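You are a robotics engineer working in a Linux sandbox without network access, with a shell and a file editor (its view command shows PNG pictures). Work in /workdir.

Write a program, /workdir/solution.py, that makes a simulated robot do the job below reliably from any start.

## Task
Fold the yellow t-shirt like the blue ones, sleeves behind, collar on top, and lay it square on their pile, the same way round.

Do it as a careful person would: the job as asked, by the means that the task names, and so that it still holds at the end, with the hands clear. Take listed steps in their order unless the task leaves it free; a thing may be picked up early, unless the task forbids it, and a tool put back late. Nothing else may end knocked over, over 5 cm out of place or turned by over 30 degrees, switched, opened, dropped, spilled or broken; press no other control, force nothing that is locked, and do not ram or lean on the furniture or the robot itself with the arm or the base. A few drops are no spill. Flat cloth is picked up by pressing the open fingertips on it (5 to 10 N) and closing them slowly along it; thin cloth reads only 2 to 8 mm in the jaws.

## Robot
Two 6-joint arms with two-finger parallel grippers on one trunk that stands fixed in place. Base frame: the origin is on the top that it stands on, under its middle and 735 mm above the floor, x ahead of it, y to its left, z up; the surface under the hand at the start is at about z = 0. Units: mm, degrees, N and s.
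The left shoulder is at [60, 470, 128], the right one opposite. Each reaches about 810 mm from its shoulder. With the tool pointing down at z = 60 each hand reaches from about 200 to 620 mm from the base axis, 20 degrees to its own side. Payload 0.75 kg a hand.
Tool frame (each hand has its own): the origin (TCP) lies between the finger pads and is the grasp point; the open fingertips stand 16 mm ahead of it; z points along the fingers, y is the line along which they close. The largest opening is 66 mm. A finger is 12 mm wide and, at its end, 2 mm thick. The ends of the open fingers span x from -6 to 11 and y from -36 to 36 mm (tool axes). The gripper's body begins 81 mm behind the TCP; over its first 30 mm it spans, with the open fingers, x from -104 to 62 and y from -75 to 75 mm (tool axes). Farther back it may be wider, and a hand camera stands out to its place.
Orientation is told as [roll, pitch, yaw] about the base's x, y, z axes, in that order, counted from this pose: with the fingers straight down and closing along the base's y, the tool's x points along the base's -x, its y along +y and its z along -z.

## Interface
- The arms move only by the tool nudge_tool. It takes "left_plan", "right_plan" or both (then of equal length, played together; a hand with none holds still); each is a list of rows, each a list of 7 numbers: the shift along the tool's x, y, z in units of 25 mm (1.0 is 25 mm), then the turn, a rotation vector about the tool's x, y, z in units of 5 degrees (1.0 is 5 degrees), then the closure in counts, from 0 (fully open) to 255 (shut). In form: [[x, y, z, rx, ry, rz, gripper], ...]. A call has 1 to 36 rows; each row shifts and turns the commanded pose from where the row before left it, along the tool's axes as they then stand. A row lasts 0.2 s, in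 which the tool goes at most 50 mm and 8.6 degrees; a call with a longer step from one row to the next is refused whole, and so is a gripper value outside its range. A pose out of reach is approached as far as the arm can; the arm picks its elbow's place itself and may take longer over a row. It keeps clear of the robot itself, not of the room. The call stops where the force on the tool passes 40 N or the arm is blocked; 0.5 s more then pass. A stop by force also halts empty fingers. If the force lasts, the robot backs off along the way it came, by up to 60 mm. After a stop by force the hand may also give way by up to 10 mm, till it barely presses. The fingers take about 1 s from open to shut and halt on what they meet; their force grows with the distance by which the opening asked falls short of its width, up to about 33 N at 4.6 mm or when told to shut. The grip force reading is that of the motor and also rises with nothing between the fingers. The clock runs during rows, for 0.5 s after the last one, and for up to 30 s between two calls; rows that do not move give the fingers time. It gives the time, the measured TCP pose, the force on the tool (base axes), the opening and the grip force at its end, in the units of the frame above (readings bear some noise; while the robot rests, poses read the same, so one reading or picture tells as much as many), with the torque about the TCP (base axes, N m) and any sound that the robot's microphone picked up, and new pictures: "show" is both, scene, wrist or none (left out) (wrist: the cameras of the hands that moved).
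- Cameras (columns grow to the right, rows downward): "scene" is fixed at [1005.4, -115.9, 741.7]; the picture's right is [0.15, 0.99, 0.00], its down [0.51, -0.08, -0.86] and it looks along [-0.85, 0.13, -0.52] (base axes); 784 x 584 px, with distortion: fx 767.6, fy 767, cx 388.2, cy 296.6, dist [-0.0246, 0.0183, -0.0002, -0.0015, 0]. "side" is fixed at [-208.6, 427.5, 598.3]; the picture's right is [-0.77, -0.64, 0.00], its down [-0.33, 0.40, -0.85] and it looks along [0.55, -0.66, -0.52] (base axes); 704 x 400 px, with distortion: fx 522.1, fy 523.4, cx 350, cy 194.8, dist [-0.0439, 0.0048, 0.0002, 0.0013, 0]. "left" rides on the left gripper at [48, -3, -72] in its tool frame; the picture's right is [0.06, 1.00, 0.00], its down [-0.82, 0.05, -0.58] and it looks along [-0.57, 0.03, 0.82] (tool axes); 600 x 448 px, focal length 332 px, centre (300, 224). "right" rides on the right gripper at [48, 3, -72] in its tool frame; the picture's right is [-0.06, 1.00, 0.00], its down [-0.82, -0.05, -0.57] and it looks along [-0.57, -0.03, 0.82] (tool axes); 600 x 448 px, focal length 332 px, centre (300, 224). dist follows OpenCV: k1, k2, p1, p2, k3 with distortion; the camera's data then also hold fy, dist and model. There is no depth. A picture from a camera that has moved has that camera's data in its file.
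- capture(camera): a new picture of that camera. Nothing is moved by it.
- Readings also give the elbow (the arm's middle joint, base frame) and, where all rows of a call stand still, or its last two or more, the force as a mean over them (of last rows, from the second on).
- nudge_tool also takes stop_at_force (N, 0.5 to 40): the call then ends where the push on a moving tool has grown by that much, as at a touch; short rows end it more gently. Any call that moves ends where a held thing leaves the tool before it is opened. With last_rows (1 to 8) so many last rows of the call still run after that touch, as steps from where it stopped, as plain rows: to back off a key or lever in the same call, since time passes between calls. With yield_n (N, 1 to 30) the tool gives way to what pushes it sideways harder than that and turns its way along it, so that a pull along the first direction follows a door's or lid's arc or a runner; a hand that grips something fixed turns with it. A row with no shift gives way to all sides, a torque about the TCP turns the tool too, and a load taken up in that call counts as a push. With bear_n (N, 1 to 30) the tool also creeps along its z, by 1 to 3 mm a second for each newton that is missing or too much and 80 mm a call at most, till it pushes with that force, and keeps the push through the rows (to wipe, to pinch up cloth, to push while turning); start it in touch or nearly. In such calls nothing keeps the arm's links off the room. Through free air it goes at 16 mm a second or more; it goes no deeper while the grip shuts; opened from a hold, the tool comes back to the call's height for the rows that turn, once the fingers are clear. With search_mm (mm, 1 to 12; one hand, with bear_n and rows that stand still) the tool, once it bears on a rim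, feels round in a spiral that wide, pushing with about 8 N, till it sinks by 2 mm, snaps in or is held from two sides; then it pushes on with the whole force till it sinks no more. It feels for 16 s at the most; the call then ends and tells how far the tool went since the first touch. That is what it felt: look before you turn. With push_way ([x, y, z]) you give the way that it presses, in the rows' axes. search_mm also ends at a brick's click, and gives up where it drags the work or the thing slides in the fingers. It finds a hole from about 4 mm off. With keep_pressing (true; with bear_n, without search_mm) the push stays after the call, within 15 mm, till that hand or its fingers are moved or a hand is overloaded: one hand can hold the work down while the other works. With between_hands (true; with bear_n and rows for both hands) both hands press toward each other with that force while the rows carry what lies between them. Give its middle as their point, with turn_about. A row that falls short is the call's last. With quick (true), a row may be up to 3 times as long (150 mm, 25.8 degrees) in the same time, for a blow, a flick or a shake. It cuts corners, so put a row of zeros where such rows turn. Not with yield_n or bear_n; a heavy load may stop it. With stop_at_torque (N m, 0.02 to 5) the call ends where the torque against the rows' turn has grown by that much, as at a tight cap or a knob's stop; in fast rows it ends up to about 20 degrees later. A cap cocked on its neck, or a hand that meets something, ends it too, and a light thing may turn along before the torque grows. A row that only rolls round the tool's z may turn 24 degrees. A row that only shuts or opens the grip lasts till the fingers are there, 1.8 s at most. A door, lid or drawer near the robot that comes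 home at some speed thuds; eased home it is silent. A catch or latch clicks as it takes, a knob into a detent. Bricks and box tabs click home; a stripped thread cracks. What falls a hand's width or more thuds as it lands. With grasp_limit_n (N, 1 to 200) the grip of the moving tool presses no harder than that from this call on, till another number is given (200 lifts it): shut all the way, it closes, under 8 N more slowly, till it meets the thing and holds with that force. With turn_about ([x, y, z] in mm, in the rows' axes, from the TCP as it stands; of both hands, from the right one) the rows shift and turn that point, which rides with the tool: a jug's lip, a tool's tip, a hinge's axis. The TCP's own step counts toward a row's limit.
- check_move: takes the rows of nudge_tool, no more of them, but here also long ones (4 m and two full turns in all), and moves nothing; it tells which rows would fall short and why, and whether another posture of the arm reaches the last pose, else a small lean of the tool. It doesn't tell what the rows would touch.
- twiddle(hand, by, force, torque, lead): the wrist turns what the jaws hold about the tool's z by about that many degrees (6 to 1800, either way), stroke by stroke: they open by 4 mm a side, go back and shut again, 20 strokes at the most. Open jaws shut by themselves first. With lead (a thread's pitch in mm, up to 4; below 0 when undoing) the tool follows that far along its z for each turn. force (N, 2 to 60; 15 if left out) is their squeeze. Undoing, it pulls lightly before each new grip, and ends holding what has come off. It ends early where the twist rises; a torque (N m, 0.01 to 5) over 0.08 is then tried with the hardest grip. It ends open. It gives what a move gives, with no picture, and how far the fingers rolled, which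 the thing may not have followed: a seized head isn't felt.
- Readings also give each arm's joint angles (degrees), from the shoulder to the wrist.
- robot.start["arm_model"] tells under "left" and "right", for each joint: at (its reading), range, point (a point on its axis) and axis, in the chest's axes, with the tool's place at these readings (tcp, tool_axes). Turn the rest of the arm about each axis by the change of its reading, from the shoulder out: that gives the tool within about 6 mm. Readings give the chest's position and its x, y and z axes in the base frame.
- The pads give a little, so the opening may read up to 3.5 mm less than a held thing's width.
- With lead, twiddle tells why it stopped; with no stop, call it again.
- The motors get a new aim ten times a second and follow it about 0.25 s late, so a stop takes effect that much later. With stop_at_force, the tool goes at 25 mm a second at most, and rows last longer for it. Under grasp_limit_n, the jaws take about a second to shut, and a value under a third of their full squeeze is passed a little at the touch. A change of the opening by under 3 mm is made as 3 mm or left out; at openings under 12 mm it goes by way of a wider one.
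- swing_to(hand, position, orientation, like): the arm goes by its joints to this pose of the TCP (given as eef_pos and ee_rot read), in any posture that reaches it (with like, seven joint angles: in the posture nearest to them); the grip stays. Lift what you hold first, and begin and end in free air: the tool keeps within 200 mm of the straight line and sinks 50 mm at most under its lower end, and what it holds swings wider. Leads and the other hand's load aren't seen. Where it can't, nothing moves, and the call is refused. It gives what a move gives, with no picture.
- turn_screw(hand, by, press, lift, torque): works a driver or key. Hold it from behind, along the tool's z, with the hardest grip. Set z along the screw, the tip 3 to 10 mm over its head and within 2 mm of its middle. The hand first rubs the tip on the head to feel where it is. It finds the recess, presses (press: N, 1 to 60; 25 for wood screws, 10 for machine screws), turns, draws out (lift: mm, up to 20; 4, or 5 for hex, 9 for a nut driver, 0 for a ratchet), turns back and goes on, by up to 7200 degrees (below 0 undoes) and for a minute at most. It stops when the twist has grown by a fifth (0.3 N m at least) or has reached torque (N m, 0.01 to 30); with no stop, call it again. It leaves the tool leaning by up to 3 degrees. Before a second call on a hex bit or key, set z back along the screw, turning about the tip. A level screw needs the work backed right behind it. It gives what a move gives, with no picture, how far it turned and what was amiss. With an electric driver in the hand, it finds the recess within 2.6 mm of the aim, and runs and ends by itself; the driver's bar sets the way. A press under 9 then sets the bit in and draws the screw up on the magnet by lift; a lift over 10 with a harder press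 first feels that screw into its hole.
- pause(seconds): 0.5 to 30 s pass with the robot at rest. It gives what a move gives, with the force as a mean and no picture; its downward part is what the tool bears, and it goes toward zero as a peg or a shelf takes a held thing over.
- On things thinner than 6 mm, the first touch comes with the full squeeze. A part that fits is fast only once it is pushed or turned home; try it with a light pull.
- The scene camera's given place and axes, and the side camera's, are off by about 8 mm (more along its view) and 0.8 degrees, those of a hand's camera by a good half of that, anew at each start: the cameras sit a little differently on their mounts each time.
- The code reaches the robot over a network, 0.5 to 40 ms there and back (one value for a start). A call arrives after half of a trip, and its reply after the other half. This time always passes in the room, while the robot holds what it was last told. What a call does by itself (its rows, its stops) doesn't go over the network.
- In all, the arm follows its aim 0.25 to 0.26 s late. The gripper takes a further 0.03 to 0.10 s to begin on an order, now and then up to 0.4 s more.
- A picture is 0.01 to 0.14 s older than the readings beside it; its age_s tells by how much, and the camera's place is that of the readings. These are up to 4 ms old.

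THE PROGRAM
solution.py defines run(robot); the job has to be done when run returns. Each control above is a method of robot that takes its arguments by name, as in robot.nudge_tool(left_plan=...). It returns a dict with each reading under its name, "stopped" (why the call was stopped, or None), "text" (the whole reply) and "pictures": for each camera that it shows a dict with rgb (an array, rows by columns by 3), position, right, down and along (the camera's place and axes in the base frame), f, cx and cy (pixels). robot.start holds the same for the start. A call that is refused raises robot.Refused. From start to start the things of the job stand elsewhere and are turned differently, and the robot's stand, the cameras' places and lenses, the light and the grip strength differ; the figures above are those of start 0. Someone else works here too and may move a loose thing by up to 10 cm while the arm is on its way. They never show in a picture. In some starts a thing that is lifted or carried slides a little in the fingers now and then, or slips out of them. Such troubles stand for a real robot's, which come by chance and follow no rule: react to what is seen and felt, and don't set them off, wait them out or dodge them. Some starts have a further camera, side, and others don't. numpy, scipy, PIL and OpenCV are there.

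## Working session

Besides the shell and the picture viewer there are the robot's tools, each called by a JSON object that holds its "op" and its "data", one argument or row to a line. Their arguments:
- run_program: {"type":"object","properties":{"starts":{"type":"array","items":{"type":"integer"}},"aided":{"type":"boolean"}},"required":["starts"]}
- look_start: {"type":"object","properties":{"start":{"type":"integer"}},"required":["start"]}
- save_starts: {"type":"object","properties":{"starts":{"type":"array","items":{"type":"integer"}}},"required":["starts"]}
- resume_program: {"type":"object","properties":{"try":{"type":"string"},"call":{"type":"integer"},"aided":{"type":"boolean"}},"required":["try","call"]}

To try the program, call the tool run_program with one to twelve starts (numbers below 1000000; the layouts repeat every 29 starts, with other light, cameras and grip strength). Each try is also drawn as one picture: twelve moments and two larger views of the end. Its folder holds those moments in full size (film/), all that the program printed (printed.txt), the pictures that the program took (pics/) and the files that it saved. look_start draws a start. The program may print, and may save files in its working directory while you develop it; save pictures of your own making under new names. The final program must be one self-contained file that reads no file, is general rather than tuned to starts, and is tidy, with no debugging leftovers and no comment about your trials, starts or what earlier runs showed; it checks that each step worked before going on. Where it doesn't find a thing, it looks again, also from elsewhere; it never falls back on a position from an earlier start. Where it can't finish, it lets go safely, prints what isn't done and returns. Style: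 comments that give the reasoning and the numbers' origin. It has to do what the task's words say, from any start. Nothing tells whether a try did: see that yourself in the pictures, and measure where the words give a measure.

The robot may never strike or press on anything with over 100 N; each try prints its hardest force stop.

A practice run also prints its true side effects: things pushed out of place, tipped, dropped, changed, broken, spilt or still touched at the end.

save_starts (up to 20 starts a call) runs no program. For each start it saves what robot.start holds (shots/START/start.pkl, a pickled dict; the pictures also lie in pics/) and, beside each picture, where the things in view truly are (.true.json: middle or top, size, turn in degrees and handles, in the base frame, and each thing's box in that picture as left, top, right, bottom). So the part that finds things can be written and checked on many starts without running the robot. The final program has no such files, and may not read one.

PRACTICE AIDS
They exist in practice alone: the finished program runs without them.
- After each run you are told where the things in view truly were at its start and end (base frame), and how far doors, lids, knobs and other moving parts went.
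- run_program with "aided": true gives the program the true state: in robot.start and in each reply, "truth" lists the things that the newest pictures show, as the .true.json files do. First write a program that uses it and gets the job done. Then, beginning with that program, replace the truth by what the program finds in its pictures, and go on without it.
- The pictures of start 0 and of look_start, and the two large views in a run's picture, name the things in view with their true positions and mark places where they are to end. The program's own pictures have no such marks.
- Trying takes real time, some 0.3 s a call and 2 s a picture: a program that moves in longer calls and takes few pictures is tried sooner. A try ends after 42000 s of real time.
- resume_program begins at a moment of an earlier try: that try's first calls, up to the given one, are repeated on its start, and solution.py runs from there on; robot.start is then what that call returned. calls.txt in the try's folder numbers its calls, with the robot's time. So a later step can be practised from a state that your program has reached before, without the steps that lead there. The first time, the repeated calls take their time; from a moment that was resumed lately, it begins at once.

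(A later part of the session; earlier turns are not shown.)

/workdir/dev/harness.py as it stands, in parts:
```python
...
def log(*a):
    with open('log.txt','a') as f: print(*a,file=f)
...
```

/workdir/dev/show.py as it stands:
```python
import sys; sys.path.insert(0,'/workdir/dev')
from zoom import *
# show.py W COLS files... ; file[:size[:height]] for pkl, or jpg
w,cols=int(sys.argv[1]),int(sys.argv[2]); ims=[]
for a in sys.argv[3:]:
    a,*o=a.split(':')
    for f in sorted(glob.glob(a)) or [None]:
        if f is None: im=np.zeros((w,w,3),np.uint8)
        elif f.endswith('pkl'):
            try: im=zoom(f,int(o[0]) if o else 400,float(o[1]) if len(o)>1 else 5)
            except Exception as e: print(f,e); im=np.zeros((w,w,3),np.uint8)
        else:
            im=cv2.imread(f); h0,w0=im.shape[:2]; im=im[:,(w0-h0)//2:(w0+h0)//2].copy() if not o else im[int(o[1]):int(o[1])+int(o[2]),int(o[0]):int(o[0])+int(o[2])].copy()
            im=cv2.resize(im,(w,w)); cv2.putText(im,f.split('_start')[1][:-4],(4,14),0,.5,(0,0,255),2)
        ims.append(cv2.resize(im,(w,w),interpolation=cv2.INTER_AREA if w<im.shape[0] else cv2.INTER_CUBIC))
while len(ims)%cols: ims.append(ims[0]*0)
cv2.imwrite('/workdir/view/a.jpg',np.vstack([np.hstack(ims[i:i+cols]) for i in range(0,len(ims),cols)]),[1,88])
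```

{"op": "run_program", "data": {
  "starts": [0,1,3,4,8,9,10,11,13,19,20,26],
  "aided": true
}}

```text
start 0: the program ran to its end; ended at 450 s after 237 calls; force stops 0; side effects: none; picture: runs/022_start0/film.png
truly, at the start (base frame, mm): yellow t-shirt middle [210.0, -41.0, 31.0], its own corners (two of the hem, then the upper outer ends) [[180.0, -57.0, 8.0], [206.0, -60.0, 1.0], [280.0, -119.0, 1.0], [169.0, 54.0, 2.0]], the middle of its top edge [251.0, -18.0, 2.0], 21% lying open; folded blue t-shirt middle [271.0, -322.0, 31.0], turned -55.0 degrees; folded blue t-shirt middle [274.0, -322.0, 10.0], turned -56.0 degrees
truly, at the end (base frame, mm): yellow t-shirt middle [261.0, -320.0, 56.0], its own corners (two of the hem, then the upper outer ends) [[291.0, -267.0, 43.0], [337.0, -329.0, 51.0], [311.0, -291.0, 64.0], [278.0, -254.0, 61.0]], the middle of its top edge [363.0, -252.0, 44.0], 28% lying open; folded blue t-shirt middle [298.0, -305.0, 31.0], turned -64.0 degrees; folded blue t-shirt middle [299.0, -303.0, 10.0], turned -64.0 degrees

start 1: the program ran to its end; ended at 374 s after 198 calls; force stops 0; side effects: none; picture: runs/022_start1/film.png
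truly, at the start (base frame, mm): yellow t-shirt middle [304.0, 53.0, 31.0], its own corners (two of the hem, then the upper outer ends) [[338.0, 52.0, 8.0], [316.0, 68.0, 1.0], [278.0, 153.0, 1.0], [295.0, -51.0, 2.0]], the middle of its top edge [257.0, 51.0, 2.0], 21% lying open; folded blue t-shirt middle [315.0, 444.0, 31.0], turned 82.0 degrees; folded blue t-shirt middle [313.0, 446.0, 10.0], turned 81.0 degrees
truly, at the end (base frame, mm): yellow t-shirt middle [350.0, 435.0, 56.0], its own corners (two of the hem, then the upper outer ends) [[273.0, 374.0, 49.0], [286.0, 480.0, 50.0], [286.0, 428.0, 63.0], [281.0, 444.0, 48.0]], the middle of its top edge [221.0, 451.0, 43.0], 30% lying open; folded blue t-shirt middle [316.0, 435.0, 31.0], turned 86.0 degrees; folded blue t-shirt middle [313.0, 435.0, 10.0], turned 85.0 degrees

start 3: the program ran to its end; ended at 501 s after 268 calls; force stops 0; side effects: none; picture: runs/022_start3/film.png
truly, at the start (base frame, mm): yellow t-shirt middle [149.0, 183.0, 31.0], its own corners (two of the hem, then the upper outer ends) [[120.0, 166.0, 8.0], [146.0, 164.0, 1.0], [221.0, 107.0, 1.0], [106.0, 277.0, 2.0]], the middle of its top edge [190.0, 207.0, 2.0], 22% lying open; folded blue t-shirt middle [167.0, -238.0, 31.0], turned -70.0 degrees; folded blue t-shirt middle [170.0, -239.0, 10.0], turned -71.0 degrees
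truly, at the end (base frame, mm): yellow t-shirt middle [391.0, 80.0, 5.0], its own corners (two of the hem, then the upper outer ends) [[306.0, -181.0, 12.0], [436.0, -63.0, 2.0], [533.0, 243.0, 22.0], [147.0, 130.0, 4.0]], the middle of its top edge [346.0, 265.0, 2.0], 81% lying open

start 4: the program ran to its end; ended at 566 s after 279 calls; force stops 0; side effects: none; picture: runs/022_start4/film.png
truly, at the start (base frame, mm): yellow t-shirt middle [321.0, 76.0, 31.0], its own corners (two of the hem, then the upper outer ends) [[354.0, 82.0, 8.0], [330.0, 93.0, 1.0], [280.0, 172.0, 1.0], [328.0, -27.0, 2.0]], the middle of its top edge [274.0, 68.0, 2.0], 22% lying open; folded blue t-shirt middle [321.0, 482.0, 31.0], turned 55.0 degrees; folded blue t-shirt middle [320.0, 485.0, 10.0], turned 54.0 degrees
truly, at the end (base frame, mm): yellow t-shirt middle [348.0, 457.0, 54.0], its own corners (two of the hem, then the upper outer ends) [[268.0, 490.0, 46.0], [321.0, 492.0, 67.0], [303.0, 491.0, 55.0], [289.0, 482.0, 67.0]], the middle of its top edge [223.0, 489.0, 43.0], 31% lying open; folded blue t-shirt middle [327.0, 482.0, 31.0], turned 61.0 degrees; folded blue t-shirt middle [329.0, 477.0, 10.0], turned 58.0 degrees

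start 8: the program ran to its end; ended at 295 s after 159 calls; force stops 0; side effects: none; picture: runs/022_start8/film.png
truly, at the start (base frame, mm): yellow t-shirt middle [364.0, -190.0, 31.0], its own corners (two of the hem, then the upper outer ends) [[397.0, -193.0, 8.0], [377.0, -176.0, 1.0], [344.0, -88.0, 1.0], [349.0, -293.0, 2.0]], the middle of its top edge [317.0, -189.0, 2.0], 22% lying open; folded blue t-shirt middle [254.0, 247.0, 31.0], turned 56.0 degrees; folded blue t-shirt middle [253.0, 251.0, 10.0], turned 55.0 degrees
truly, at the end (base frame, mm): yellow t-shirt middle [279.0, 232.0, 57.0], its own corners (two of the hem, then the upper outer ends) [[181.0, 250.0, 47.0], [266.0, 333.0, 44.0], [245.0, 248.0, 64.0], [210.0, 224.0, 63.0]], the middle of its top edge [190.0, 301.0, 43.0], 28% lying open; folded blue t-shirt middle [254.0, 247.0, 31.0], turned 56.0 degrees; folded blue t-shirt middle [253.0, 251.0, 10.0], turned 55.0 degrees

start 9: the program ran to its end; ended at 416 s after 219 calls; force stops 0; side effects: none; picture: runs/022_start9/film.png
truly, at the start (base frame, mm): yellow t-shirt middle [205.0, 213.0, 31.0], its own corners (two of the hem, then the upper outer ends) [[171.0, 216.0, 8.0], [192.0, 199.0, 1.0], [224.0, 111.0, 1.0], [221.0, 316.0, 2.0]], the middle of its top edge [252.0, 211.0, 2.0], 21% lying open; folded blue t-shirt middle [161.0, -188.0, 31.0], turned -112.0 degrees; folded blue t-shirt middle [163.0, -191.0, 10.0], turned -113.0 degrees
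truly, at the end (base frame, mm): yellow t-shirt middle [118.0, -169.0, 56.0], its own corners (two of the hem, then the upper outer ends) [[207.0, -96.0, 65.0], [187.0, -248.0, 50.0], [162.0, -134.0, 69.0], [149.0, -154.0, 60.0]], the middle of its top edge [219.0, -212.0, 43.0], 26% lying open; folded blue t-shirt middle [160.0, -194.0, 31.0], turned -112.0 degrees; folded blue t-shirt middle [163.0, -193.0, 10.0], turned -114.0 degrees

start 10: the program ran to its end; ended at 447 s after 248 calls; force stops 0; side effects: none; picture: runs/022_start10/film.png
truly, at the start (base frame, mm): yellow t-shirt middle [216.0, 73.0, 31.0], its own corners (two of the hem, then the upper outer ends) [[192.0, 50.0, 8.0], [218.0, 54.0, 1.0], [305.0, 18.0, 1.0], [151.0, 153.0, 2.0]], the middle of its top edge [249.0, 106.0, 2.0], 22% lying open; folded blue t-shirt middle [249.0, -233.0, 31.0], turned -102.0 degrees; folded blue t-shirt middle [251.0, -236.0, 10.0], turned -103.0 degrees
truly, at the end (base frame, mm): yellow t-shirt middle [398.0, -7.0, 8.0], its own corners (two of the hem, then the upper outer ends) [[219.0, 153.0, 7.0], [191.0, -25.0, 2.0], [402.0, -241.0, 14.0], [536.0, 209.0, 3.0]], the middle of its top edge [433.0, -23.0, 2.0], 62% lying open; folded blue t-shirt middle [249.0, -233.0, 31.0], turned -102.0 degrees; folded blue t-shirt middle [251.0, -236.0, 10.0], turned -103.0 degrees

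start 11: the program ran to its end; ended at 555 s after 287 calls; force stops 0; side effects: none; picture: runs/022_start11/film.png
truly, at the start (base frame, mm): yellow t-shirt middle [291.0, -48.0, 31.0], its own corners (two of the hem, then the upper outer ends) [[321.0, -32.0, 8.0], [294.0, -29.0, 1.0], [221.0, 29.0, 1.0], [332.0, -142.0, 2.0]], the middle of its top edge [250.0, -71.0, 2.0], 21% lying open; folded blue t-shirt middle [286.0, 370.0, 31.0], turned 113.0 degrees; folded blue t-shirt middle [283.0, 371.0, 10.0], turned 112.0 degrees
truly, at the end (base frame, mm): yellow t-shirt middle [338.0, 343.0, 58.0], its own corners (two of the hem, then the upper outer ends) [[316.0, 296.0, 43.0], [284.0, 383.0, 44.0], [251.0, 330.0, 47.0], [262.0, 310.0, 47.0]], the middle of its top edge [194.0, 326.0, 43.0], 29% lying open; folded blue t-shirt middle [299.0, 338.0, 31.0], turned 99.0 degrees; folded blue t-shirt middle [298.0, 336.0, 10.0], turned 99.0 degrees

start 13: the program ran to its end; ended at 453 s after 249 calls; force stops 0; side effects: none; picture: runs/022_start13/film.png
truly, at the start (base frame, mm): yellow t-shirt middle [131.0, 150.0, 31.0], its own corners (two of the hem, then the upper outer ends) [[98.0, 147.0, 8.0], [121.0, 134.0, 1.0], [167.0, 52.0, 1.0], [130.0, 254.0, 2.0]], the middle of its top edge [178.0, 156.0, 2.0], 21% lying open; folded blue t-shirt middle [152.0, -234.0, 31.0], turned -66.0 degrees; folded blue t-shirt middle [156.0, -235.0, 10.0], turned -67.0 degrees
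truly, at the end (base frame, mm): yellow t-shirt middle [396.0, -7.0, 10.0], its own corners (two of the hem, then the upper outer ends) [[383.0, 6.0, 43.0], [397.0, -248.0, 10.0], [191.0, -14.0, 12.0], [515.0, 221.0, 3.0]], the middle of its top edge [289.0, 85.0, 2.0], 56% lying open; folded blue t-shirt middle [152.0, -234.0, 31.0], turned -66.0 degrees; folded blue t-shirt middle [156.0, -235.0, 10.0], turned -67.0 degrees

start 19: the program ran to its end; ended at 340 s after 198 calls; force stops 0; side effects: none; picture: runs/022_start19/film.png
truly, at the start (base frame, mm): yellow t-shirt middle [313.0, 55.0, 31.0], its own corners (two of the hem, then the upper outer ends) [[343.0, 70.0, 8.0], [317.0, 74.0, 1.0], [245.0, 134.0, 1.0], [352.0, -41.0, 2.0]], the middle of its top edge [272.0, 33.0, 2.0], 22% lying open; folded blue t-shirt middle [380.0, 393.0, 31.0], turned 91.0 degrees; folded blue t-shirt middle [377.0, 396.0, 10.0], turned 90.0 degrees
truly, at the end (base frame, mm): yellow t-shirt middle [321.0, -60.0, 7.0], its own corners (two of the hem, then the upper outer ends) [[128.0, -143.0, 2.0], [108.0, -35.0, 6.0], [399.0, -12.0, 18.0], [387.0, -163.0, 1.0]], the middle of its top edge [522.0, -32.0, 1.0], 65% lying open; folded blue t-shirt middle [380.0, 393.0, 31.0], turned 91.0 degrees; folded blue t-shirt middle [377.0, 396.0, 10.0], turned 90.0 degrees

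start 20: the program ran to its end; ended at 580 s after 322 calls; force stops 0; side effects: none; picture: runs/022_start20/film.png
truly, at the start (base frame, mm): yellow t-shirt middle [257.0, -32.0, 31.0], its own corners (two of the hem, then the upper outer ends) [[291.0, -33.0, 8.0], [269.0, -17.0, 1.0], [231.0, 69.0, 1.0], [248.0, -136.0, 2.0]], the middle of its top edge [210.0, -33.0, 2.0], 22% lying open; folded blue t-shirt middle [303.0, 320.0, 31.0], turned 112.0 degrees; folded blue t-shirt middle [300.0, 321.0, 10.0], turned 110.0 degrees
truly, at the end (base frame, mm): yellow t-shirt middle [343.0, 328.0, 54.0], its own corners (two of the hem, then the upper outer ends) [[290.0, 288.0, 51.0], [254.0, 374.0, 48.0], [327.0, 364.0, 47.0], [288.0, 337.0, 48.0]], the middle of its top edge [221.0, 289.0, 43.0], 27% lying open; folded blue t-shirt middle [300.0, 314.0, 31.0], turned 110.0 degrees; folded blue t-shirt middle [300.0, 312.0, 10.0], turned 109.0 degrees

start 26: the program ran to its end; ended at 398 s after 209 calls; force stops 0; side effects: none; picture: runs/022_start26/film.png
truly, at the start (base frame, mm): yellow t-shirt middle [127.0, 161.0, 31.0], its own corners (two of the hem, then the upper outer ends) [[94.0, 150.0, 8.0], [120.0, 143.0, 1.0], [181.0, 72.0, 1.0], [104.0, 261.0, 2.0]], the middle of its top edge [171.0, 176.0, 2.0], 21% lying open; folded blue t-shirt middle [179.0, -118.0, 31.0], turned -89.0 degrees
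truly, at the end (base frame, mm): yellow t-shirt middle [147.0, -120.0, 57.0], its own corners (two of the hem, then the upper outer ends) [[195.0, -58.0, 52.0], [225.0, -156.0, 50.0], [185.0, -122.0, 48.0], [202.0, -68.0, 50.0]], the middle of its top edge [266.0, -121.0, 43.0], 29% lying open; folded blue t-shirt middle [180.0, -118.0, 31.0], turned -86.0 degrees; folded blue t-shirt middle [181.0, -119.0, 10.0], turned -87.0 degrees
```

```bash
cd /workdir && for s in 0 1 4 8 9 11 20 26; do echo == $s; grep -E "^(MEASURE|TRUTH|BACK|TURNING|TROUBLE|Trouble|.*Error)" runs/022_start$s/log.txt | grep -v "^TRUTH" | cut -c1-150| tr '\n' ';' | sed 's/TURNING_PLAN/TP/g; s/([0-9.]*s)//g'; echo; done; python3 dev/show.py 400 4 $(for s in 0 1 4 8 9 11 20 26; do echo runs/022_start$s/v_laid.pkl:340:52; done)
```

```text
== 0
TP 8777 ;TP 23355 ;TP 83 ;TP 83 ;MEASURE laid call 217 off [ -4. -25.] 6 core 183 213 box [-105. -139.] [93. 99.] fill 0.87;BACK True;MEASURE back call 236 off [ 0. -4.] 1 core 182 216 box [ -97. -117.] [ 94. 119.] fill 0.88;
== 1
TP 34581 ;TP 102 ;TP 103 ;MEASURE laid call 169 off [  1. -16.] -3 core 191 223 box [-100. -136.] [110. 105.] fill 0.85;BACK True;MEASURE back call 197 off [1. 1.] -1 core 189 226 box [-101. -120.] [107. 120.] fill 0.86;
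== 4
TROUBLE Trouble('a pinch came up empty') ['until_done', 'act', 'pinch2', 'pinch'];TP 47321 ;TP 27493 ;TP 60 ;TP 60 ;MEASURE laid call 195 off [-10. -21.] 0 core 195 223 box [-111. -136.] [ 92. 104.] fill 0.9;BACK False;MEASURE back call 278 off [4. 0.] -1 core 189 220 box [ -96. -114.] [102. 124.] fill 0.9;
== 8
TP 90 ;TP 90 ;MEASURE laid call 158 off [  2. -20.] -4 core 181 215 box [ -91. -131.] [112. 100.] fill 0.88;BACK True;
== 9
TROUBLE Trouble('a pinch came up empty') ['open_out', 'hang_and_lay', 'pinch2', 'pinch'];TP 123 ;TP 125 ;MEASURE laid call 218 off [ -6. -34.] 3 core 176 195 box [-109. -141.] [85. 75.] fill 0.86;BACK True;
== 11
TP 20192 ;TP 8960 ;TP 115 ;TP 117 ;MEASURE laid call 201 off [  4. -14.] -2 core 171 238 box [-100. -135.] [103. 111.] fill 0.82;BACK False;MEASURE back call 286 off [-1. -3.] 1 core 171 239 box [-105. -128.] [ 93. 123.] fill 0.83;
== 20
TROUBLE Trouble('a pinch came up empty') ['fold_side', 'pinch2', 'pinch'];TROUBLE Trouble('a pinch came up empty') ['fold_side', 'pinch2', 'pinch'];TROUBLE Trouble('a pinch came up empty') ['fold_side', 'pinch2', 'pinch'];TROUBLE Trouble('a pinch came up empty') ['fold_side', 'pinch2', 'pinch'];TROUBLE Trouble('a pinch came up empty') ['fold_side', 'pinch2', 'pinch'];TP 13199 ;TP 136 ;TP 138 ;MEASURE laid call 278 off [ -3. -26.] -1 core 167 218 box [ -97. -141.] [92. 92.] fill 0.85;BACK True;MEASURE back call 321 off [ 1. -1.] -2 core 169 212 box [ -93. -111.] [ 95. 114.] fill 0.85;
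== 26
TP 3191 ;TP 1128 ;TP 119 ;TP 118 ;MEASURE laid call 189 off [  2. -21.] -1 core 180 219 box [ -97. -132.] [97. 98.] fill 0.9;BACK True;MEASURE back call 208 off [ 1. -3.] 0 core 180 218 box [ -98. -115.] [ 95. 115.] fill 0.9;
```

View /workdir/view/a.jpg

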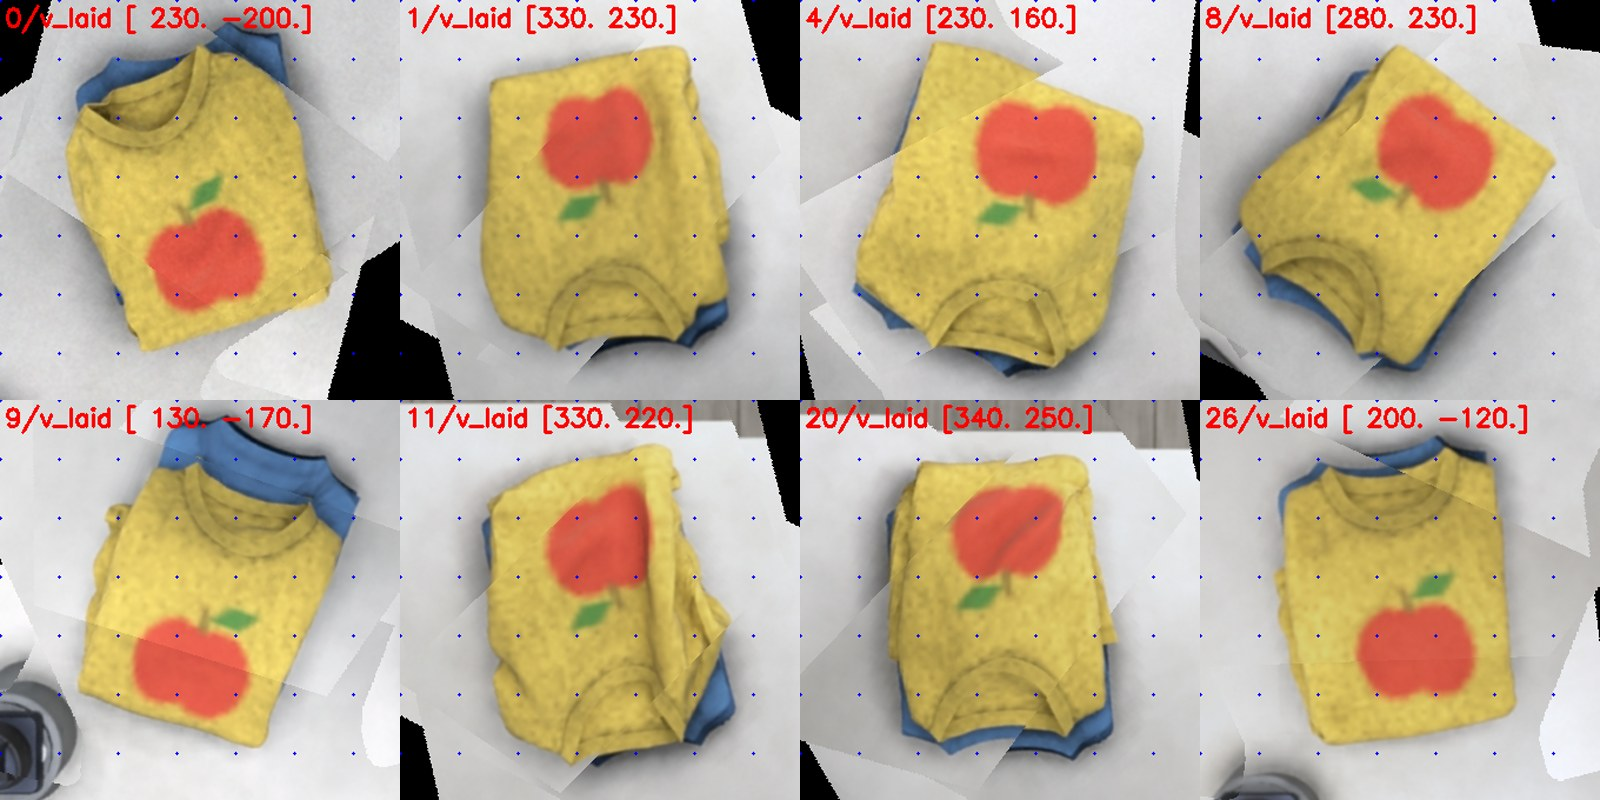

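```bash
cd /workdir && for s in 3 10 13 19; do echo == $s; grep -v "^  c" runs/022_start$s/log.txt | grep -vE "^(UNLIKE|  File|    |Traceback|TRUE|LAY_SPOT)" | sed -E 's/\[\[\[.*//; s/\([0-9.]*s\)//; s/array//g; s/ block.*\] / /' | cut -c1-130 | awk '/^LOOK/{printf "\n"} {printf "%s | ", $0}' | cut -c1-330; echo; done
```

```text
== 3
PILE [ 166. -238.] 21 188.06545027187832 221.68056404869816 37.0 [[-154.0, -600.0], [562.0, 670.0]] | 
LOOK 1 open_out call 18 area 315 print 52 0.75  | FIT_FLAT [-31. 301.] -35 104.6  | PLAN 78 {'left': ([ 44., 234.]), 'right': ([227., 104.])} | PINCH r w3.0 tip[228. 105.   4.] tilt[-24.   0.] el44 l w2.4 tip[ 46. 229.   4.] tilt[-0. -0.] el141 | PULL_TAUT 446  | 
LOOK 2 open_out call 48 area 961 print 28 0.71  | FIT_FLAT [245. -77.] 84 29.0  | PLAN 5 {'right': ([332., -79.])} | PINCH r w4.3 tip[332. -71.   3.] tilt[ 1. -2.] el86 | 
LOOK 3 open_out call 67 area 754 print 22 0.62  | FIT_FLAT [436. 173.] -137 40.3  | PLAN 67 {'left': ([341., 250.]), 'right': ([ 152., -114.])} | PINCH l w4.3 tip[341. 248.   3.] tilt[-0.  0.] el116 r w5.4 tip[ 150. -112.    3.] tilt[24.  0.] el93 | PULL_TAUT 474  | 
LOOK 4 open_out call 90 area 1031 print 0 0.71  | FIT_FLAT [384. 208.] -129 32.4  | PLAN 5 {'right': ([ 345., -149.])} | PINCH r w2.7 tip[ 343. -142.    3.] tilt[ 1. -1.] el99 | 
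LOOK 5 open_out call 108 area 661 print 0 0.47  | FIT_FLAT [434. 128.] -140 45.2  | PLAN 67 {'left': ([292., 246.]), 'right': ([ 123., -128.])} | PINCH l w3.0 tip[293. 246.   2.] tilt[ 0. -0.] el124 r w3.0 tip[ 130. -128.    4.] tilt[23. -0.] el98 | PULL_TAUT 472  | 
LOOK 6 open_out call 130 area 1152 print 0 0.69  | FIT_FLAT [407. 230.] -123 33.7  | PLAN 6 {'right': ([ 411., -132.])} | PINCH r w3.5 tip[ 406. -124.    4.] tilt[ 1. -0.] el82 | 
LOOK 7 open_out call 147 area 692 print 0 0.55  | FIT_FLAT [436. 167.] -134 43.5  | PLAN 92 {'left': ([533.,  76.]), 'right': ([ 144., -126.])} | PINCH l w3.0 tip[535.  73.   9.] tilt[-35.  -0.] el42 r w2.4 tip[ 147. -129.    2.] tilt[ 7. -8.] el109 | PULL_TAUT 491  | 
LOOK 8 open_out call 170 area 837 print 0 0.53  | FIT_FLAT [360. 231.] -128 38.4  | PLAN 84 {'left': ([323., -39.]), 'right': ([ 92., -75.])} | PINCH r w4.3 tip[ 92. -75.   3.] tilt[15.  0.] el103 l w1.9 tip[326. -43.   6.] tilt[ 7. -2.] el39 | PULL_TAUT 276  | 
LOOK 9 open_out call 196 area 1019 print 71 0.79  | FIT_FLAT [518. 182.] -160 25.5  | PLAN 74 {'left': ([526.,  46.]), 'right': ([198., -38.])} | PINCH l w5.1 tip[533.  46.   7.] tilt[35.  1.] el47 r w3.5 tip[199. -38.   3.] tilt[-1.  0.] el92 | PULL_TAUT 377  | 
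LOOK 10 open_out call 220 area 1208 print 68 0.65  | FIT_FLAT [380. 253.] -89 19.1  | PLAN 129 {'left': ([537., 235.]), 'right': ([223., 172.])} | PINCH l w3.5 tip[540. 229.   8.] tilt[16.  1.] el81 r w0.0 tip[239. 188.   7.] tilt[-35.   9.] el20 | TROUBLE Trouble('a pinch came up empty') ['open_out', 'hang_and_lay', 'pinch2', '
LOOK 11 open_out call 238 area 1169 print 70 0.65  | FIT_FLAT [394. 254.] -91 18.2  | PLAN 846 {'left': ([544., 235.]), 'right': ([320., 242.])} | PINCH r w0.0 tip[326. 238.   8.] tilt[-33.  37.] el41 l w3.5 tip[547. 231.   8.] tilt[16.  1.] el81 | TROUBLE Trouble('a pinch came up empty') ['open_out', 'hang_and_lay', 'pinch2', '
LOOK 12 open_out call 256 area 1198 print 70 0.64  | FIT_FLAT [389. 261.] -89 17.3  | PLAN 854 {'left': ([551., 236.]), 'right': ([314., 247.])} | PINCH r w0.0 tip[319. 244.   7.] tilt[-33.  37.] el37 l w3.2 tip[554. 228.   6.] tilt[25.  1.] el89 | TROUBLE Trouble('a pinch came up empty') ['open_out', 'hang_and_lay', 'pinch2', '

== 10
PILE [ 248. -229.] -11 188.5254452773272 222.77225974977353 31.0 [[-56.0, -688.0], [660.0, 698.0]] | 
LOOK 1 open_out call 18 area 281 print 54 0.7  | FIT_FLAT [428.  34.] 168 108.1  | PLAN 53 {'left': ([104.,  87.]), 'right': ([314.,  18.])} | PINCH l w2.2 tip[106.  87.   2.] tilt[ 7. -0.] el107 r w4.3 tip[314.  23.   2.] tilt[16.  1.] el52 | PULL_TAUT 408  | 
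LOOK 2 open_out call 45 area 919 print 40 0.71  | FIT_FLAT [ 382. -136.] 64 29.9  | PLAN 6 {'right': ([314., -97.])} | PINCH r w5.3 tip[318. -93.   1.] tilt[ 7. -1.] el91 | 
LOOK 3 open_out call 62 area 786 print 76 0.58  | FIT_FLAT [ 320. -125.] 60 38.3  | PLAN 34 {'left': ([521., 241.]), 'right': ([ 462., -193.])} | PINCH l w2.8 tip[522. 239.  -1.] tilt[-0.  0.] el72 r w4.3 tip[ 460. -189.    0.] tilt[-0. -0.] el82 | PULL_TAUT 485  | 
LOOK 4 open_out call 83 area 1050 print 85 0.69  | FIT_FLAT [ 373. -156.] 63 35.4  | PLAN 8 {'right': ([ 282., -105.])} | PINCH r w2.8 tip[ 288. -102.    1.] tilt[15. -1.] el93 | 
LOOK 5 open_out call 101 area 824 print 66 0.53  | FIT_FLAT [ 298. -128.] 52 41.4  | PLAN 35 {'left': ([534., 203.]), 'right': ([ 433., -241.])} | PINCH l w3.1 tip[533. 204.  -2.] tilt[ 0. -0.] el61 r w3.7 tip[ 431. -235.   -1.] tilt[-0. -0.] el97 | PULL_TAUT 486  | 
LOOK 6 open_out call 122 area 1135 print 88 0.68  | FIT_FLAT [ 370. -152.] 64 33.4  | PLAN 6 {'right': ([264., -93.])} | PINCH r w2.8 tip[269. -91.   2.] tilt[-7.  1.] el95 | 
LOOK 7 open_out call 139 area 900 print 80 0.56  | FIT_FLAT [352. 163.] -76 37.5  | PLAN 34 {'left': ([526., 209.]), 'right': ([ 436., -237.])} | PINCH l w3.1 tip[524. 208.  -2.] tilt[ 0. -0.] el65 r w3.1 tip[ 432. -234.   -2.] tilt[-0.  0.] el96 | PULL_TAUT 490  | 
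LOOK 8 open_out call 161 area 1144 print 88 0.68  | FIT_FLAT [ 376. -145.] 65 33.5  | PLAN 6 {'right': ([266., -87.])} | PINCH r w3.1 tip[272. -85.   2.] tilt[-7.  1.] el94 | 
LOOK 9 open_out call 178 area 860 print 79 0.54  | FIT_FLAT [354. 166.] -76 38.1  | PLAN 34 {'left': ([527., 215.]), 'right': ([ 437., -237.])} | PINCH l w3.1 tip[525. 214.  -2.] tilt[ 0. -0.] el66 r w2.5 tip[ 435. -236.   -2.] tilt[-0.  0.] el95 | PULL_TAUT 486  | 
LOOK 10 open_out call 199 area 1155 print 87 0.68  | FIT_FLAT [ 368. -146.] 64 33.0  | PLAN 6 {'right': ([256., -89.])} | PINCH r w3.4 tip[261. -86.   2.] tilt[-7.  1.] el95 | 
LOOK 11 open_out call 216 area 877 print 72 0.54  | FIT_FLAT [355. 173.] -77 35.9  | PLAN 34 {'left': ([520., 215.]), 'right': ([ 434., -237.])} | PINCH l w3.1 tip[518. 214.  -2.] tilt[ 0. -0.] el68 r w2.5 tip[ 428. -234.   -3.] tilt[0. 0.] el97 | PULL_TAUT 489  | 
LOOK 12 open_out call 237 area 1148 print 86 0.68  | FIT_FLAT [444. 225.] -87 33.5  | PLAN 6 {'right': ([259., -86.])} | PINCH r w2.8 tip[264. -86.   2.] tilt[-7.  1.] el94 | <run_path>.Trouble: the shirt could not be laid flat |  | 

== 13
PILE [ 149. -236.] 25 187.42747993634237 221.37105965315547 34.0 [[-54.0, -596.0], [662.0, 692.0]] | 
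LOOK 1 open_out call 18 area 313 print 58 0.77  | FIT_FLAT [  8. 322.] -57 105.0  | PLAN 50 {'left': ([ 57., 234.]), 'right': ([172.,  46.])} | PINCH l w2.3 tip[ 58. 233.   2.] tilt[7. 0.] el138 r w4.4 tip[174.  49.   1.] tilt[-15.  -1.] el81 | PULL_TAUT 428  | 
LOOK 2 open_out call 47 area 949 print 43 0.71  | FIT_FLAT [ 404. -111.] 62 31.8  | PLAN 5 {'right': ([327., -59.])} | PINCH r w6.1 tip[331. -55.  -1.] tilt[-1. -2.] el81 | 
LOOK 3 open_out call 66 area 830 print 77 0.6  | FIT_FLAT [ 328. -114.] 58 39.6  | PLAN 40 {'left': ([566., 239.]), 'right': ([227., -47.])} | PINCH l w2.5 tip[566. 239.   1.] tilt[7. 0.] el60 r w4.6 tip[229. -45.   0.] tilt[-1.  0.] el91 | PULL_TAUT 488  | 
LOOK 4 open_out call 86 area 988 print 0 0.66  | FIT_FLAT [ 454. -144.] 76 26.9  | PLAN 6 {'right': ([ 355., -110.])} | PINCH r w3.8 tip[ 356. -109.    0.] tilt[0. 1.] el89 | 
LOOK 5 open_out call 103 area 689 print 0 0.64  | FIT_FLAT [247. -98.] 42 44.4  | PLAN 39 {'left': ([542., 196.]), 'right': ([ 325., -190.])} | PINCH l w2.1 tip[543. 196.   1.] tilt[0. 0.] el55 r w2.1 tip[ 325. -191.   -2.] tilt[0. 0.] el110 | PULL_TAUT 485  | 
LOOK 6 open_out call 124 area 1016 print 0 0.64  | FIT_FLAT [ 439. -140.] 74 26.1  | PLAN 5 {'right': ([ 332., -102.])} | PINCH r w2.3 tip[ 334. -103.   -1.] tilt[0. 0.] el91 | 
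LOOK 7 open_out call 141 area 753 print 0 0.55  | FIT_FLAT [ 267. -121.] 48 40.1  | PLAN 38 {'left': ([534., 198.]), 'right': ([ 355., -205.])} | PINCH l w3.1 tip[535. 198.   3.] tilt[ 0. -0.] el59 r w2.3 tip[ 353. -203.   -3.] tilt[-0.  0.] el107 | PULL_TAUT 490  | 
LOOK 8 open_out call 162 area 1036 print 0 0.65  | FIT_FLAT [ 445. -141.] 74 23.9  | PLAN 5 {'right': ([ 334., -101.])} | PINCH r w2.5 tip[337. -99.  -1.] tilt[0. 1.] el90 | 
LOOK 9 open_out call 179 area 804 print 0 0.51  | FIT_FLAT [ 293. -134.] 52 35.0  | PLAN 35 {'left': ([542., 209.]), 'right': ([ 407., -223.])} | PINCH l w2.9 tip[542. 207.   3.] tilt[-0.  0.] el58 r w2.3 tip[ 401. -219.   -3.] tilt[0. 0.] el100 | PULL_TAUT 492  | 
LOOK 10 open_out call 200 area 1074 print 0 0.64  | FIT_FLAT [ 435. -148.] 72 22.3  | PLAN 5 {'right': ([ 324., -105.])} | PINCH r w2.3 tip[ 325. -102.   -1.] tilt[-0. -1.] el93 | 
LOOK 11 open_out call 217 area 789 print 0 0.53  | FIT_FLAT [ 278. -142.] 51 37.6  | PLAN 35 {'left': ([526., 203.]), 'right': ([ 381., -227.])} | PINCH l w2.7 tip[527. 203.   2.] tilt[-0.  0.] el63 r w2.9 tip[ 384. -228.   -1.] tilt[-0. -0.] el105 | PULL_TAUT 489  | 
LOOK 12 open_out call 238 area 1056 print 0 0.64  | FIT_FLAT [ 438. -147.] 73 22.4  | PLAN 5 {'right': ([ 326., -104.])} | PINCH r w2.3 tip[ 328. -102.   -0.] tilt[ 0. -1.] el92 | <run_path>.Trouble: the shirt could not be laid flat |  | 

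== 19
PILE [382. 393.] -178 187.10101463682548 224.6706959250714 31.0 [[-212.0, -580.0], [506.0, 680.0]] | 
LOOK 1 open_out call 18 area 295 print 64 0.7  | FIT_FLAT [109. 125.] -21 108.0  | PLAN 68 {'left': ([239., 141.]), 'right': ([411.,   3.])} | PINCH r w2.2 tip[415.   8.   4.] tilt[-7. -2.] el33 l w3.4 tip[244. 133.   2.] tilt[-8. -0.] el117 | PULL_TAUT 435  | 
LOOK 2 open_out call 47 area 975 print 44 0.72  | FIT_FLAT [247. 163.] -104 28.3  | PLAN 63 {'left': ([338., 126.]), 'right': ([ 362., -140.])} | PINCH l w2.8 tip[337. 122.  -2.] tilt[-0.  0.] el95 r w2.5 tip[ 359. -137.    2.] tilt[-0. -0.] el94 | PULL_TAUT 311  | 
LOOK 3 open_out call 69 area 1287 print 0 0.7  | FIT_FLAT [ 81. -12.] 3 10.5  | PLAN 66 {'left': ([ 96., 111.]), 'right': ([  90., -142.])} | PINCH l w2.8 tip[101. 108.   2.] tilt[-8.  0.] el121 r w1.6 tip[  97. -140.    4.] tilt[-1. -0.] el122 | PULL_TAUT 324  | 
LOOK 4 open_out call 93 area 1292 print 0 0.82  | FIT_FLAT [ 86. -20.] 9 7.1  | LOOSE_ENDS [[-176.0, 314.0], [-136.0, 26.0]]  | PLAN 58 {'left': ([371., 201.]), 'right': ([ 92., 119.])} | PINCH r w2.2 tip[ 90. 125.   6.] tilt[15.  9.] el42 l w3.1 tip[371. 200.   0.] tilt[-0. -0.] el104 | 
LOOK 5 fold_side call 114 area 990 print 0 0.87  | FIT_FLAT [ 88. -21.] 9 2.1  | LOOSE_ENDS []  | LOOSE_ENDS [[159.0, 293.0], [152.0, 16.0]]  | PLAN 158 {'right': ([ 401., -135.]), 'left': ([ 126., -169.])} | PINCH l w0.0 tip[ 127. -172.   10.] tilt[ 15. -16.] el37 r w3.1 tip[ 401. -133.    5.] tilt[-0.  0.] el84 | TROUBLE Troub
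LOOK 6 fold_side call 130 area 1003 print 0 0.87  | FIT_FLAT [ 88. -19.] 8 1.2  | LOOSE_ENDS [[159.0, 289.0], [149.0, 17.0]]  | PLAN 151 {'right': ([ 397., -134.]), 'left': ([ 126., -165.])} | PINCH l w0.0 tip[ 128. -172.    1.] tilt[  7. -16.] el37 r w4.0 tip[ 399. -129.    5.] tilt[-1.  1.] el85 | TROUBLE Trouble('a pinch came
LOOK 7 fold_side call 148 area 1013 print 0 0.86  | FIT_FLAT [ 86. -23.] 8 2.1  | LOOSE_ENDS [[166.0, 291.0], [138.0, 22.0]]  | PLAN 145 {'right': ([ 398., -145.]), 'left': ([ 128., -157.])} | PINCH l w0.0 tip[ 128. -167.    1.] tilt[  7. -17.] el42 r w5.6 tip[ 398. -141.    3.] tilt[-1.  1.] el87 | TROUBLE Trouble('a pinch came
LOOK 8 fold_side call 166 area 991 print 0 0.84  | FIT_FLAT [ 88. -33.] 8 2.3  | LOOSE_ENDS [[156.0, 289.0], [120.0, 30.0]]  | PLAN 131 {'right': ([ 395., -148.]), 'left': ([ 134., -148.])} | PINCH l w0.0 tip[ 132. -151.    1.] tilt[  7. -16.] el51 r w6.2 tip[ 393. -141.    2.] tilt[-1.  1.] el88 | TROUBLE Trouble('a pinch came 
LOOK 9 fold_side call 182 area 991 print 0 0.85  | FIT_FLAT [ 89. -37.] 6 2.5  | LOOSE_ENDS [[150.0, 302.0], [132.0, 34.0]]  | PLAN 137 {'right': ([ 405., -154.]), 'left': ([ 136., -164.])} | PINCH l w0.0 tip[ 137. -170.    2.] tilt[ -0. -16.] el37 r w6.5 tip[ 402. -147.    2.] tilt[-0.  1.] el88 | TROUBLE Trouble('a pinch came 
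LOOK 10 fold_side call 198 area 958 print 0 0.83  | FIT_FLAT [ 92. -53.] 6 2.0  | <run_path>.Trouble: the sides are not folded straight |  | 
```

```bash
cd /workdir && cat > dev/brief.sh <<'EOF'
#!/bin/bash
# brief.sh RUN "starts" [regex of LOOK stages]
cd /workdir; for s in $2; do echo == $s; grep -v "^  c" runs/$1_start$s/log.txt | grep -vE "^(UNLIKE|  File|    |Traceback|TRUE|LAY_SPOT|PILE|LOOSE_ENDS \[\] )" | sed -E "s/\[\[\[.*//; s/\([0-9.]*s\)//; s/array//g; s/ area [0-9]+//; s/ block ([0-9]+) ([0-9]+) .*\] / \1x\2 /; s/^PLAN ([0-9]+).*/P\1/; s/TROUBLE Trouble\('(.*)'\).*/!\1/; s/FIT_FLAT/fit/; s/LOOSE_ENDS/ends/; s/PULL_TAUT/taut/; s/PINCH //; s/\.0\b//g; s/\.( |\])/\1/g; s/ +/ /g; s/\[ /[/g; s/ el[0-9]+//g; s/tip//g; s/tilt/t/g; s/ call / c/; s/print/pr/; s/TURNING_PLAN/TP/; s/PUSHING_PLAN/PUSH/" | awk '/^(LOOK|MEASURE)/{printf "\n"} {printf "%s| ", $0}' | sed 's/^LOOK //' | grep -E "${3:-.}" | cut -c1-${4:-260}; done
EOF
chmod +x dev/brief.sh; dev/brief.sh 022 "0 9 26 11 20" "ends|fold_side" 230; python3 dev/show.py 320 5 $(for s in 0 9 26 11 20; do ls runs/022_start$s/v_*fold_side.pkl | tail -1 | sed 's/$/:500:8/'; done) $(for s in 0 9 26 11 20; do ls runs/022_start$s/v_*fold_in_half.pkl | tail -1 | sed 's/$/:330:14/'; done)
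```

```text
== 0
4 open_out c93 pr 0 312x406 0.79 | fit [514 -8] 172 6 | ends [[-188, 308], [-147, 25]] | P86| l w1.9 [184 -156 7] t[15 8] r w2.2 [468 -146 2] t[-0 0]| 
5 fold_side c112 pr 0 232x413 0.84 | fit [522 3] 173 2.6 | ends [[165, 314], [154, 26]] | P4| l w4.3 [230 201 6] t[-0 -1]| 
6 fold_side c129 pr 0 172x412 0.73 | fit [521 7] 178 2.5 | ends [[155, 64]] | P16| l w2.2 [463 158 8] t[-1 -1]| 
7 fold_side c147 pr 0 164x404 0.87 | fit [516 -17] 174 4.7 | P100| l w2.5 [502 17 12] t[35 -0] r w1.9 [493 -59 5] t[25 -0]| 
== 9
5 open_out c114 pr 0 314x386 0.74 | fit [568 -7] 156 11.3 | ends [[-218, 307], [-146, 35]] | P72| l w4.8 [200 -84 1] t[-1 -1] r w3.1 [478 -124 2] t[-7 1]| 
6 fold_side c135 pr 0 231x401 0.84 | fit [581 -2] 158 3.9 | ends [[182, 306], [140, 41]] | P3| l w3.9 [366 277 4] t[-1 -0]| 
7 fold_side c152 pr 0 160x403 0.75 | fit [581 -2] 160 1.6 | ends [[139, 61]] | P17| l w2.4 [571 140 5] t[-16 -0]| 
8 fold_side c170 pr 0 157x404 0.93 | fit [578 -11] 159 1.7 | P175| l w1.7 [578 27 7] t[34 -14] r w3.9 [546 -40 7] t[-35 -1]| 
== 26
3 open_out c70 pr 0 313x412 0.8 | fit [552 33] 151 2.8 | ends [[-194, 308], [-149, 28]] | P86| l w2.8 [189 11 6] t[-1 -0] r w2.9 [456 -81 3] t[-7 1]| 
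4 fold_side c87 pr 0 226x421 0.83 | fit [562 37] 153 2.3 | ends [[180, 324], [152, 24]] | P3| l w2.9 [358 343 5] t[-0 -0]| 
5 fold_side c104 pr 0 166x414 0.76 | fit [564 37] 154 2.9 | ends [[149, 58]] | P9| l w2.5 [576 189 7] t[-16 -0]| 
6 fold_side c122 pr 0 156x417 0.89 | fit [563 33] 154 2.6 | P176| l w1.6 [571 68 9] t[34 -14] r w4.3 [534 6 9] t[-35 0]| 
== 11
4 open_out c91 pr 0 299x410 0.82 | fit [93 3] 0 7.8 | ends [[-175, 304], [-150, 23]] | P133| r w2.5 [114 156 3] t[7 15] l w3.1 [396 176 3] t[-0 -1]| 
5 fold_side c110 pr 0 221x428 0.88 | fit [87 1] 0 4.9 | ends [[149, 284], [148, 25]] | P102| r w3.3 [373 -144 0] t[-1 0] l w2.2 [114 -150 5] t[0 8]| 
6 fold_side c130 pr 0 149x434 0.81 | fit [88 15] -2 3 | P127| l w1.9 [102 70 6] t[25 -0] r w1.9 [97 -28 7] t[-25 -1]| 
== 20
4 open_out c92 pr 0 319x412 0.78 | fit [89 9] -1 4.6 | ends [[-176, 304], [-148, 22]] | P136| r w0 [114 171 4] t[7 17] l w3.2 [398 177 2] t[-1 -1]| !a pinch came up empty| 
5 fold_side c110 pr 0 317x415 0.78 | fit [89 12] -1 2.2 | ends [[-172, 301], [-135, 21]] | P105| r w2.9 [114 153 4] t[-0 9] l w3.8 [397 173 3] t[-1 -1]| 
6 fold_side c131 pr 0 230x428 0.77 | fit [86 0] 0 2.9 | ends [[211, 322], [157, 27]] | P152| l w0 [114 -160 2] t[7 -16] r w2.6 [408 -203 0] t[-1 1]| !a pinch came up empty| 
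7 fold_side c147 pr 0 240x426 0.79 | fit [84 3] -0 1.9 | ends [[209, 323], [158, 34]] | P150| l w0 [118 -158 2] t[7 -16] r w2.6 [408 -202 0] t[-0 1]| !a pinch came up empty| 
8 fold_side c163 pr 0 244x423 0.78 | fit [83 3] -0 2.1 | ends [[209, 319], [173, 36]] | P174| l w0 [119 -178 2] t[-0 -16] r w2.9 [405 -202 0] t[-1 1]| !a pinch came up empty| 
9 fold_side c181 pr 0 239x424 0.79 | fit [77 -21] 2 1.8 | ends [[202, 316], [147, 35]] | P160| l w0 [116 -170 3] t[7 -16] r w2.9 [406 -202 0] t[-1 1]| !a pinch came up empty| 
10 fold_side c199 pr 0 239x424 0.78 | fit [78 -19] 2 2.2 | ends [[201, 316], [140, 36]] | P151| l w1.6 [117 -163 3] t[7 -16] r w3.2 [399 -206 0] t[-1 1]| 
11 fold_side c218 pr 0 154x417 0.91 | fit [82 -7] -2 6.9 | P119| r w1.3 [90 -65 7] t[25 0] l w3.5 [95 40 4] t[25 -0]| 
```

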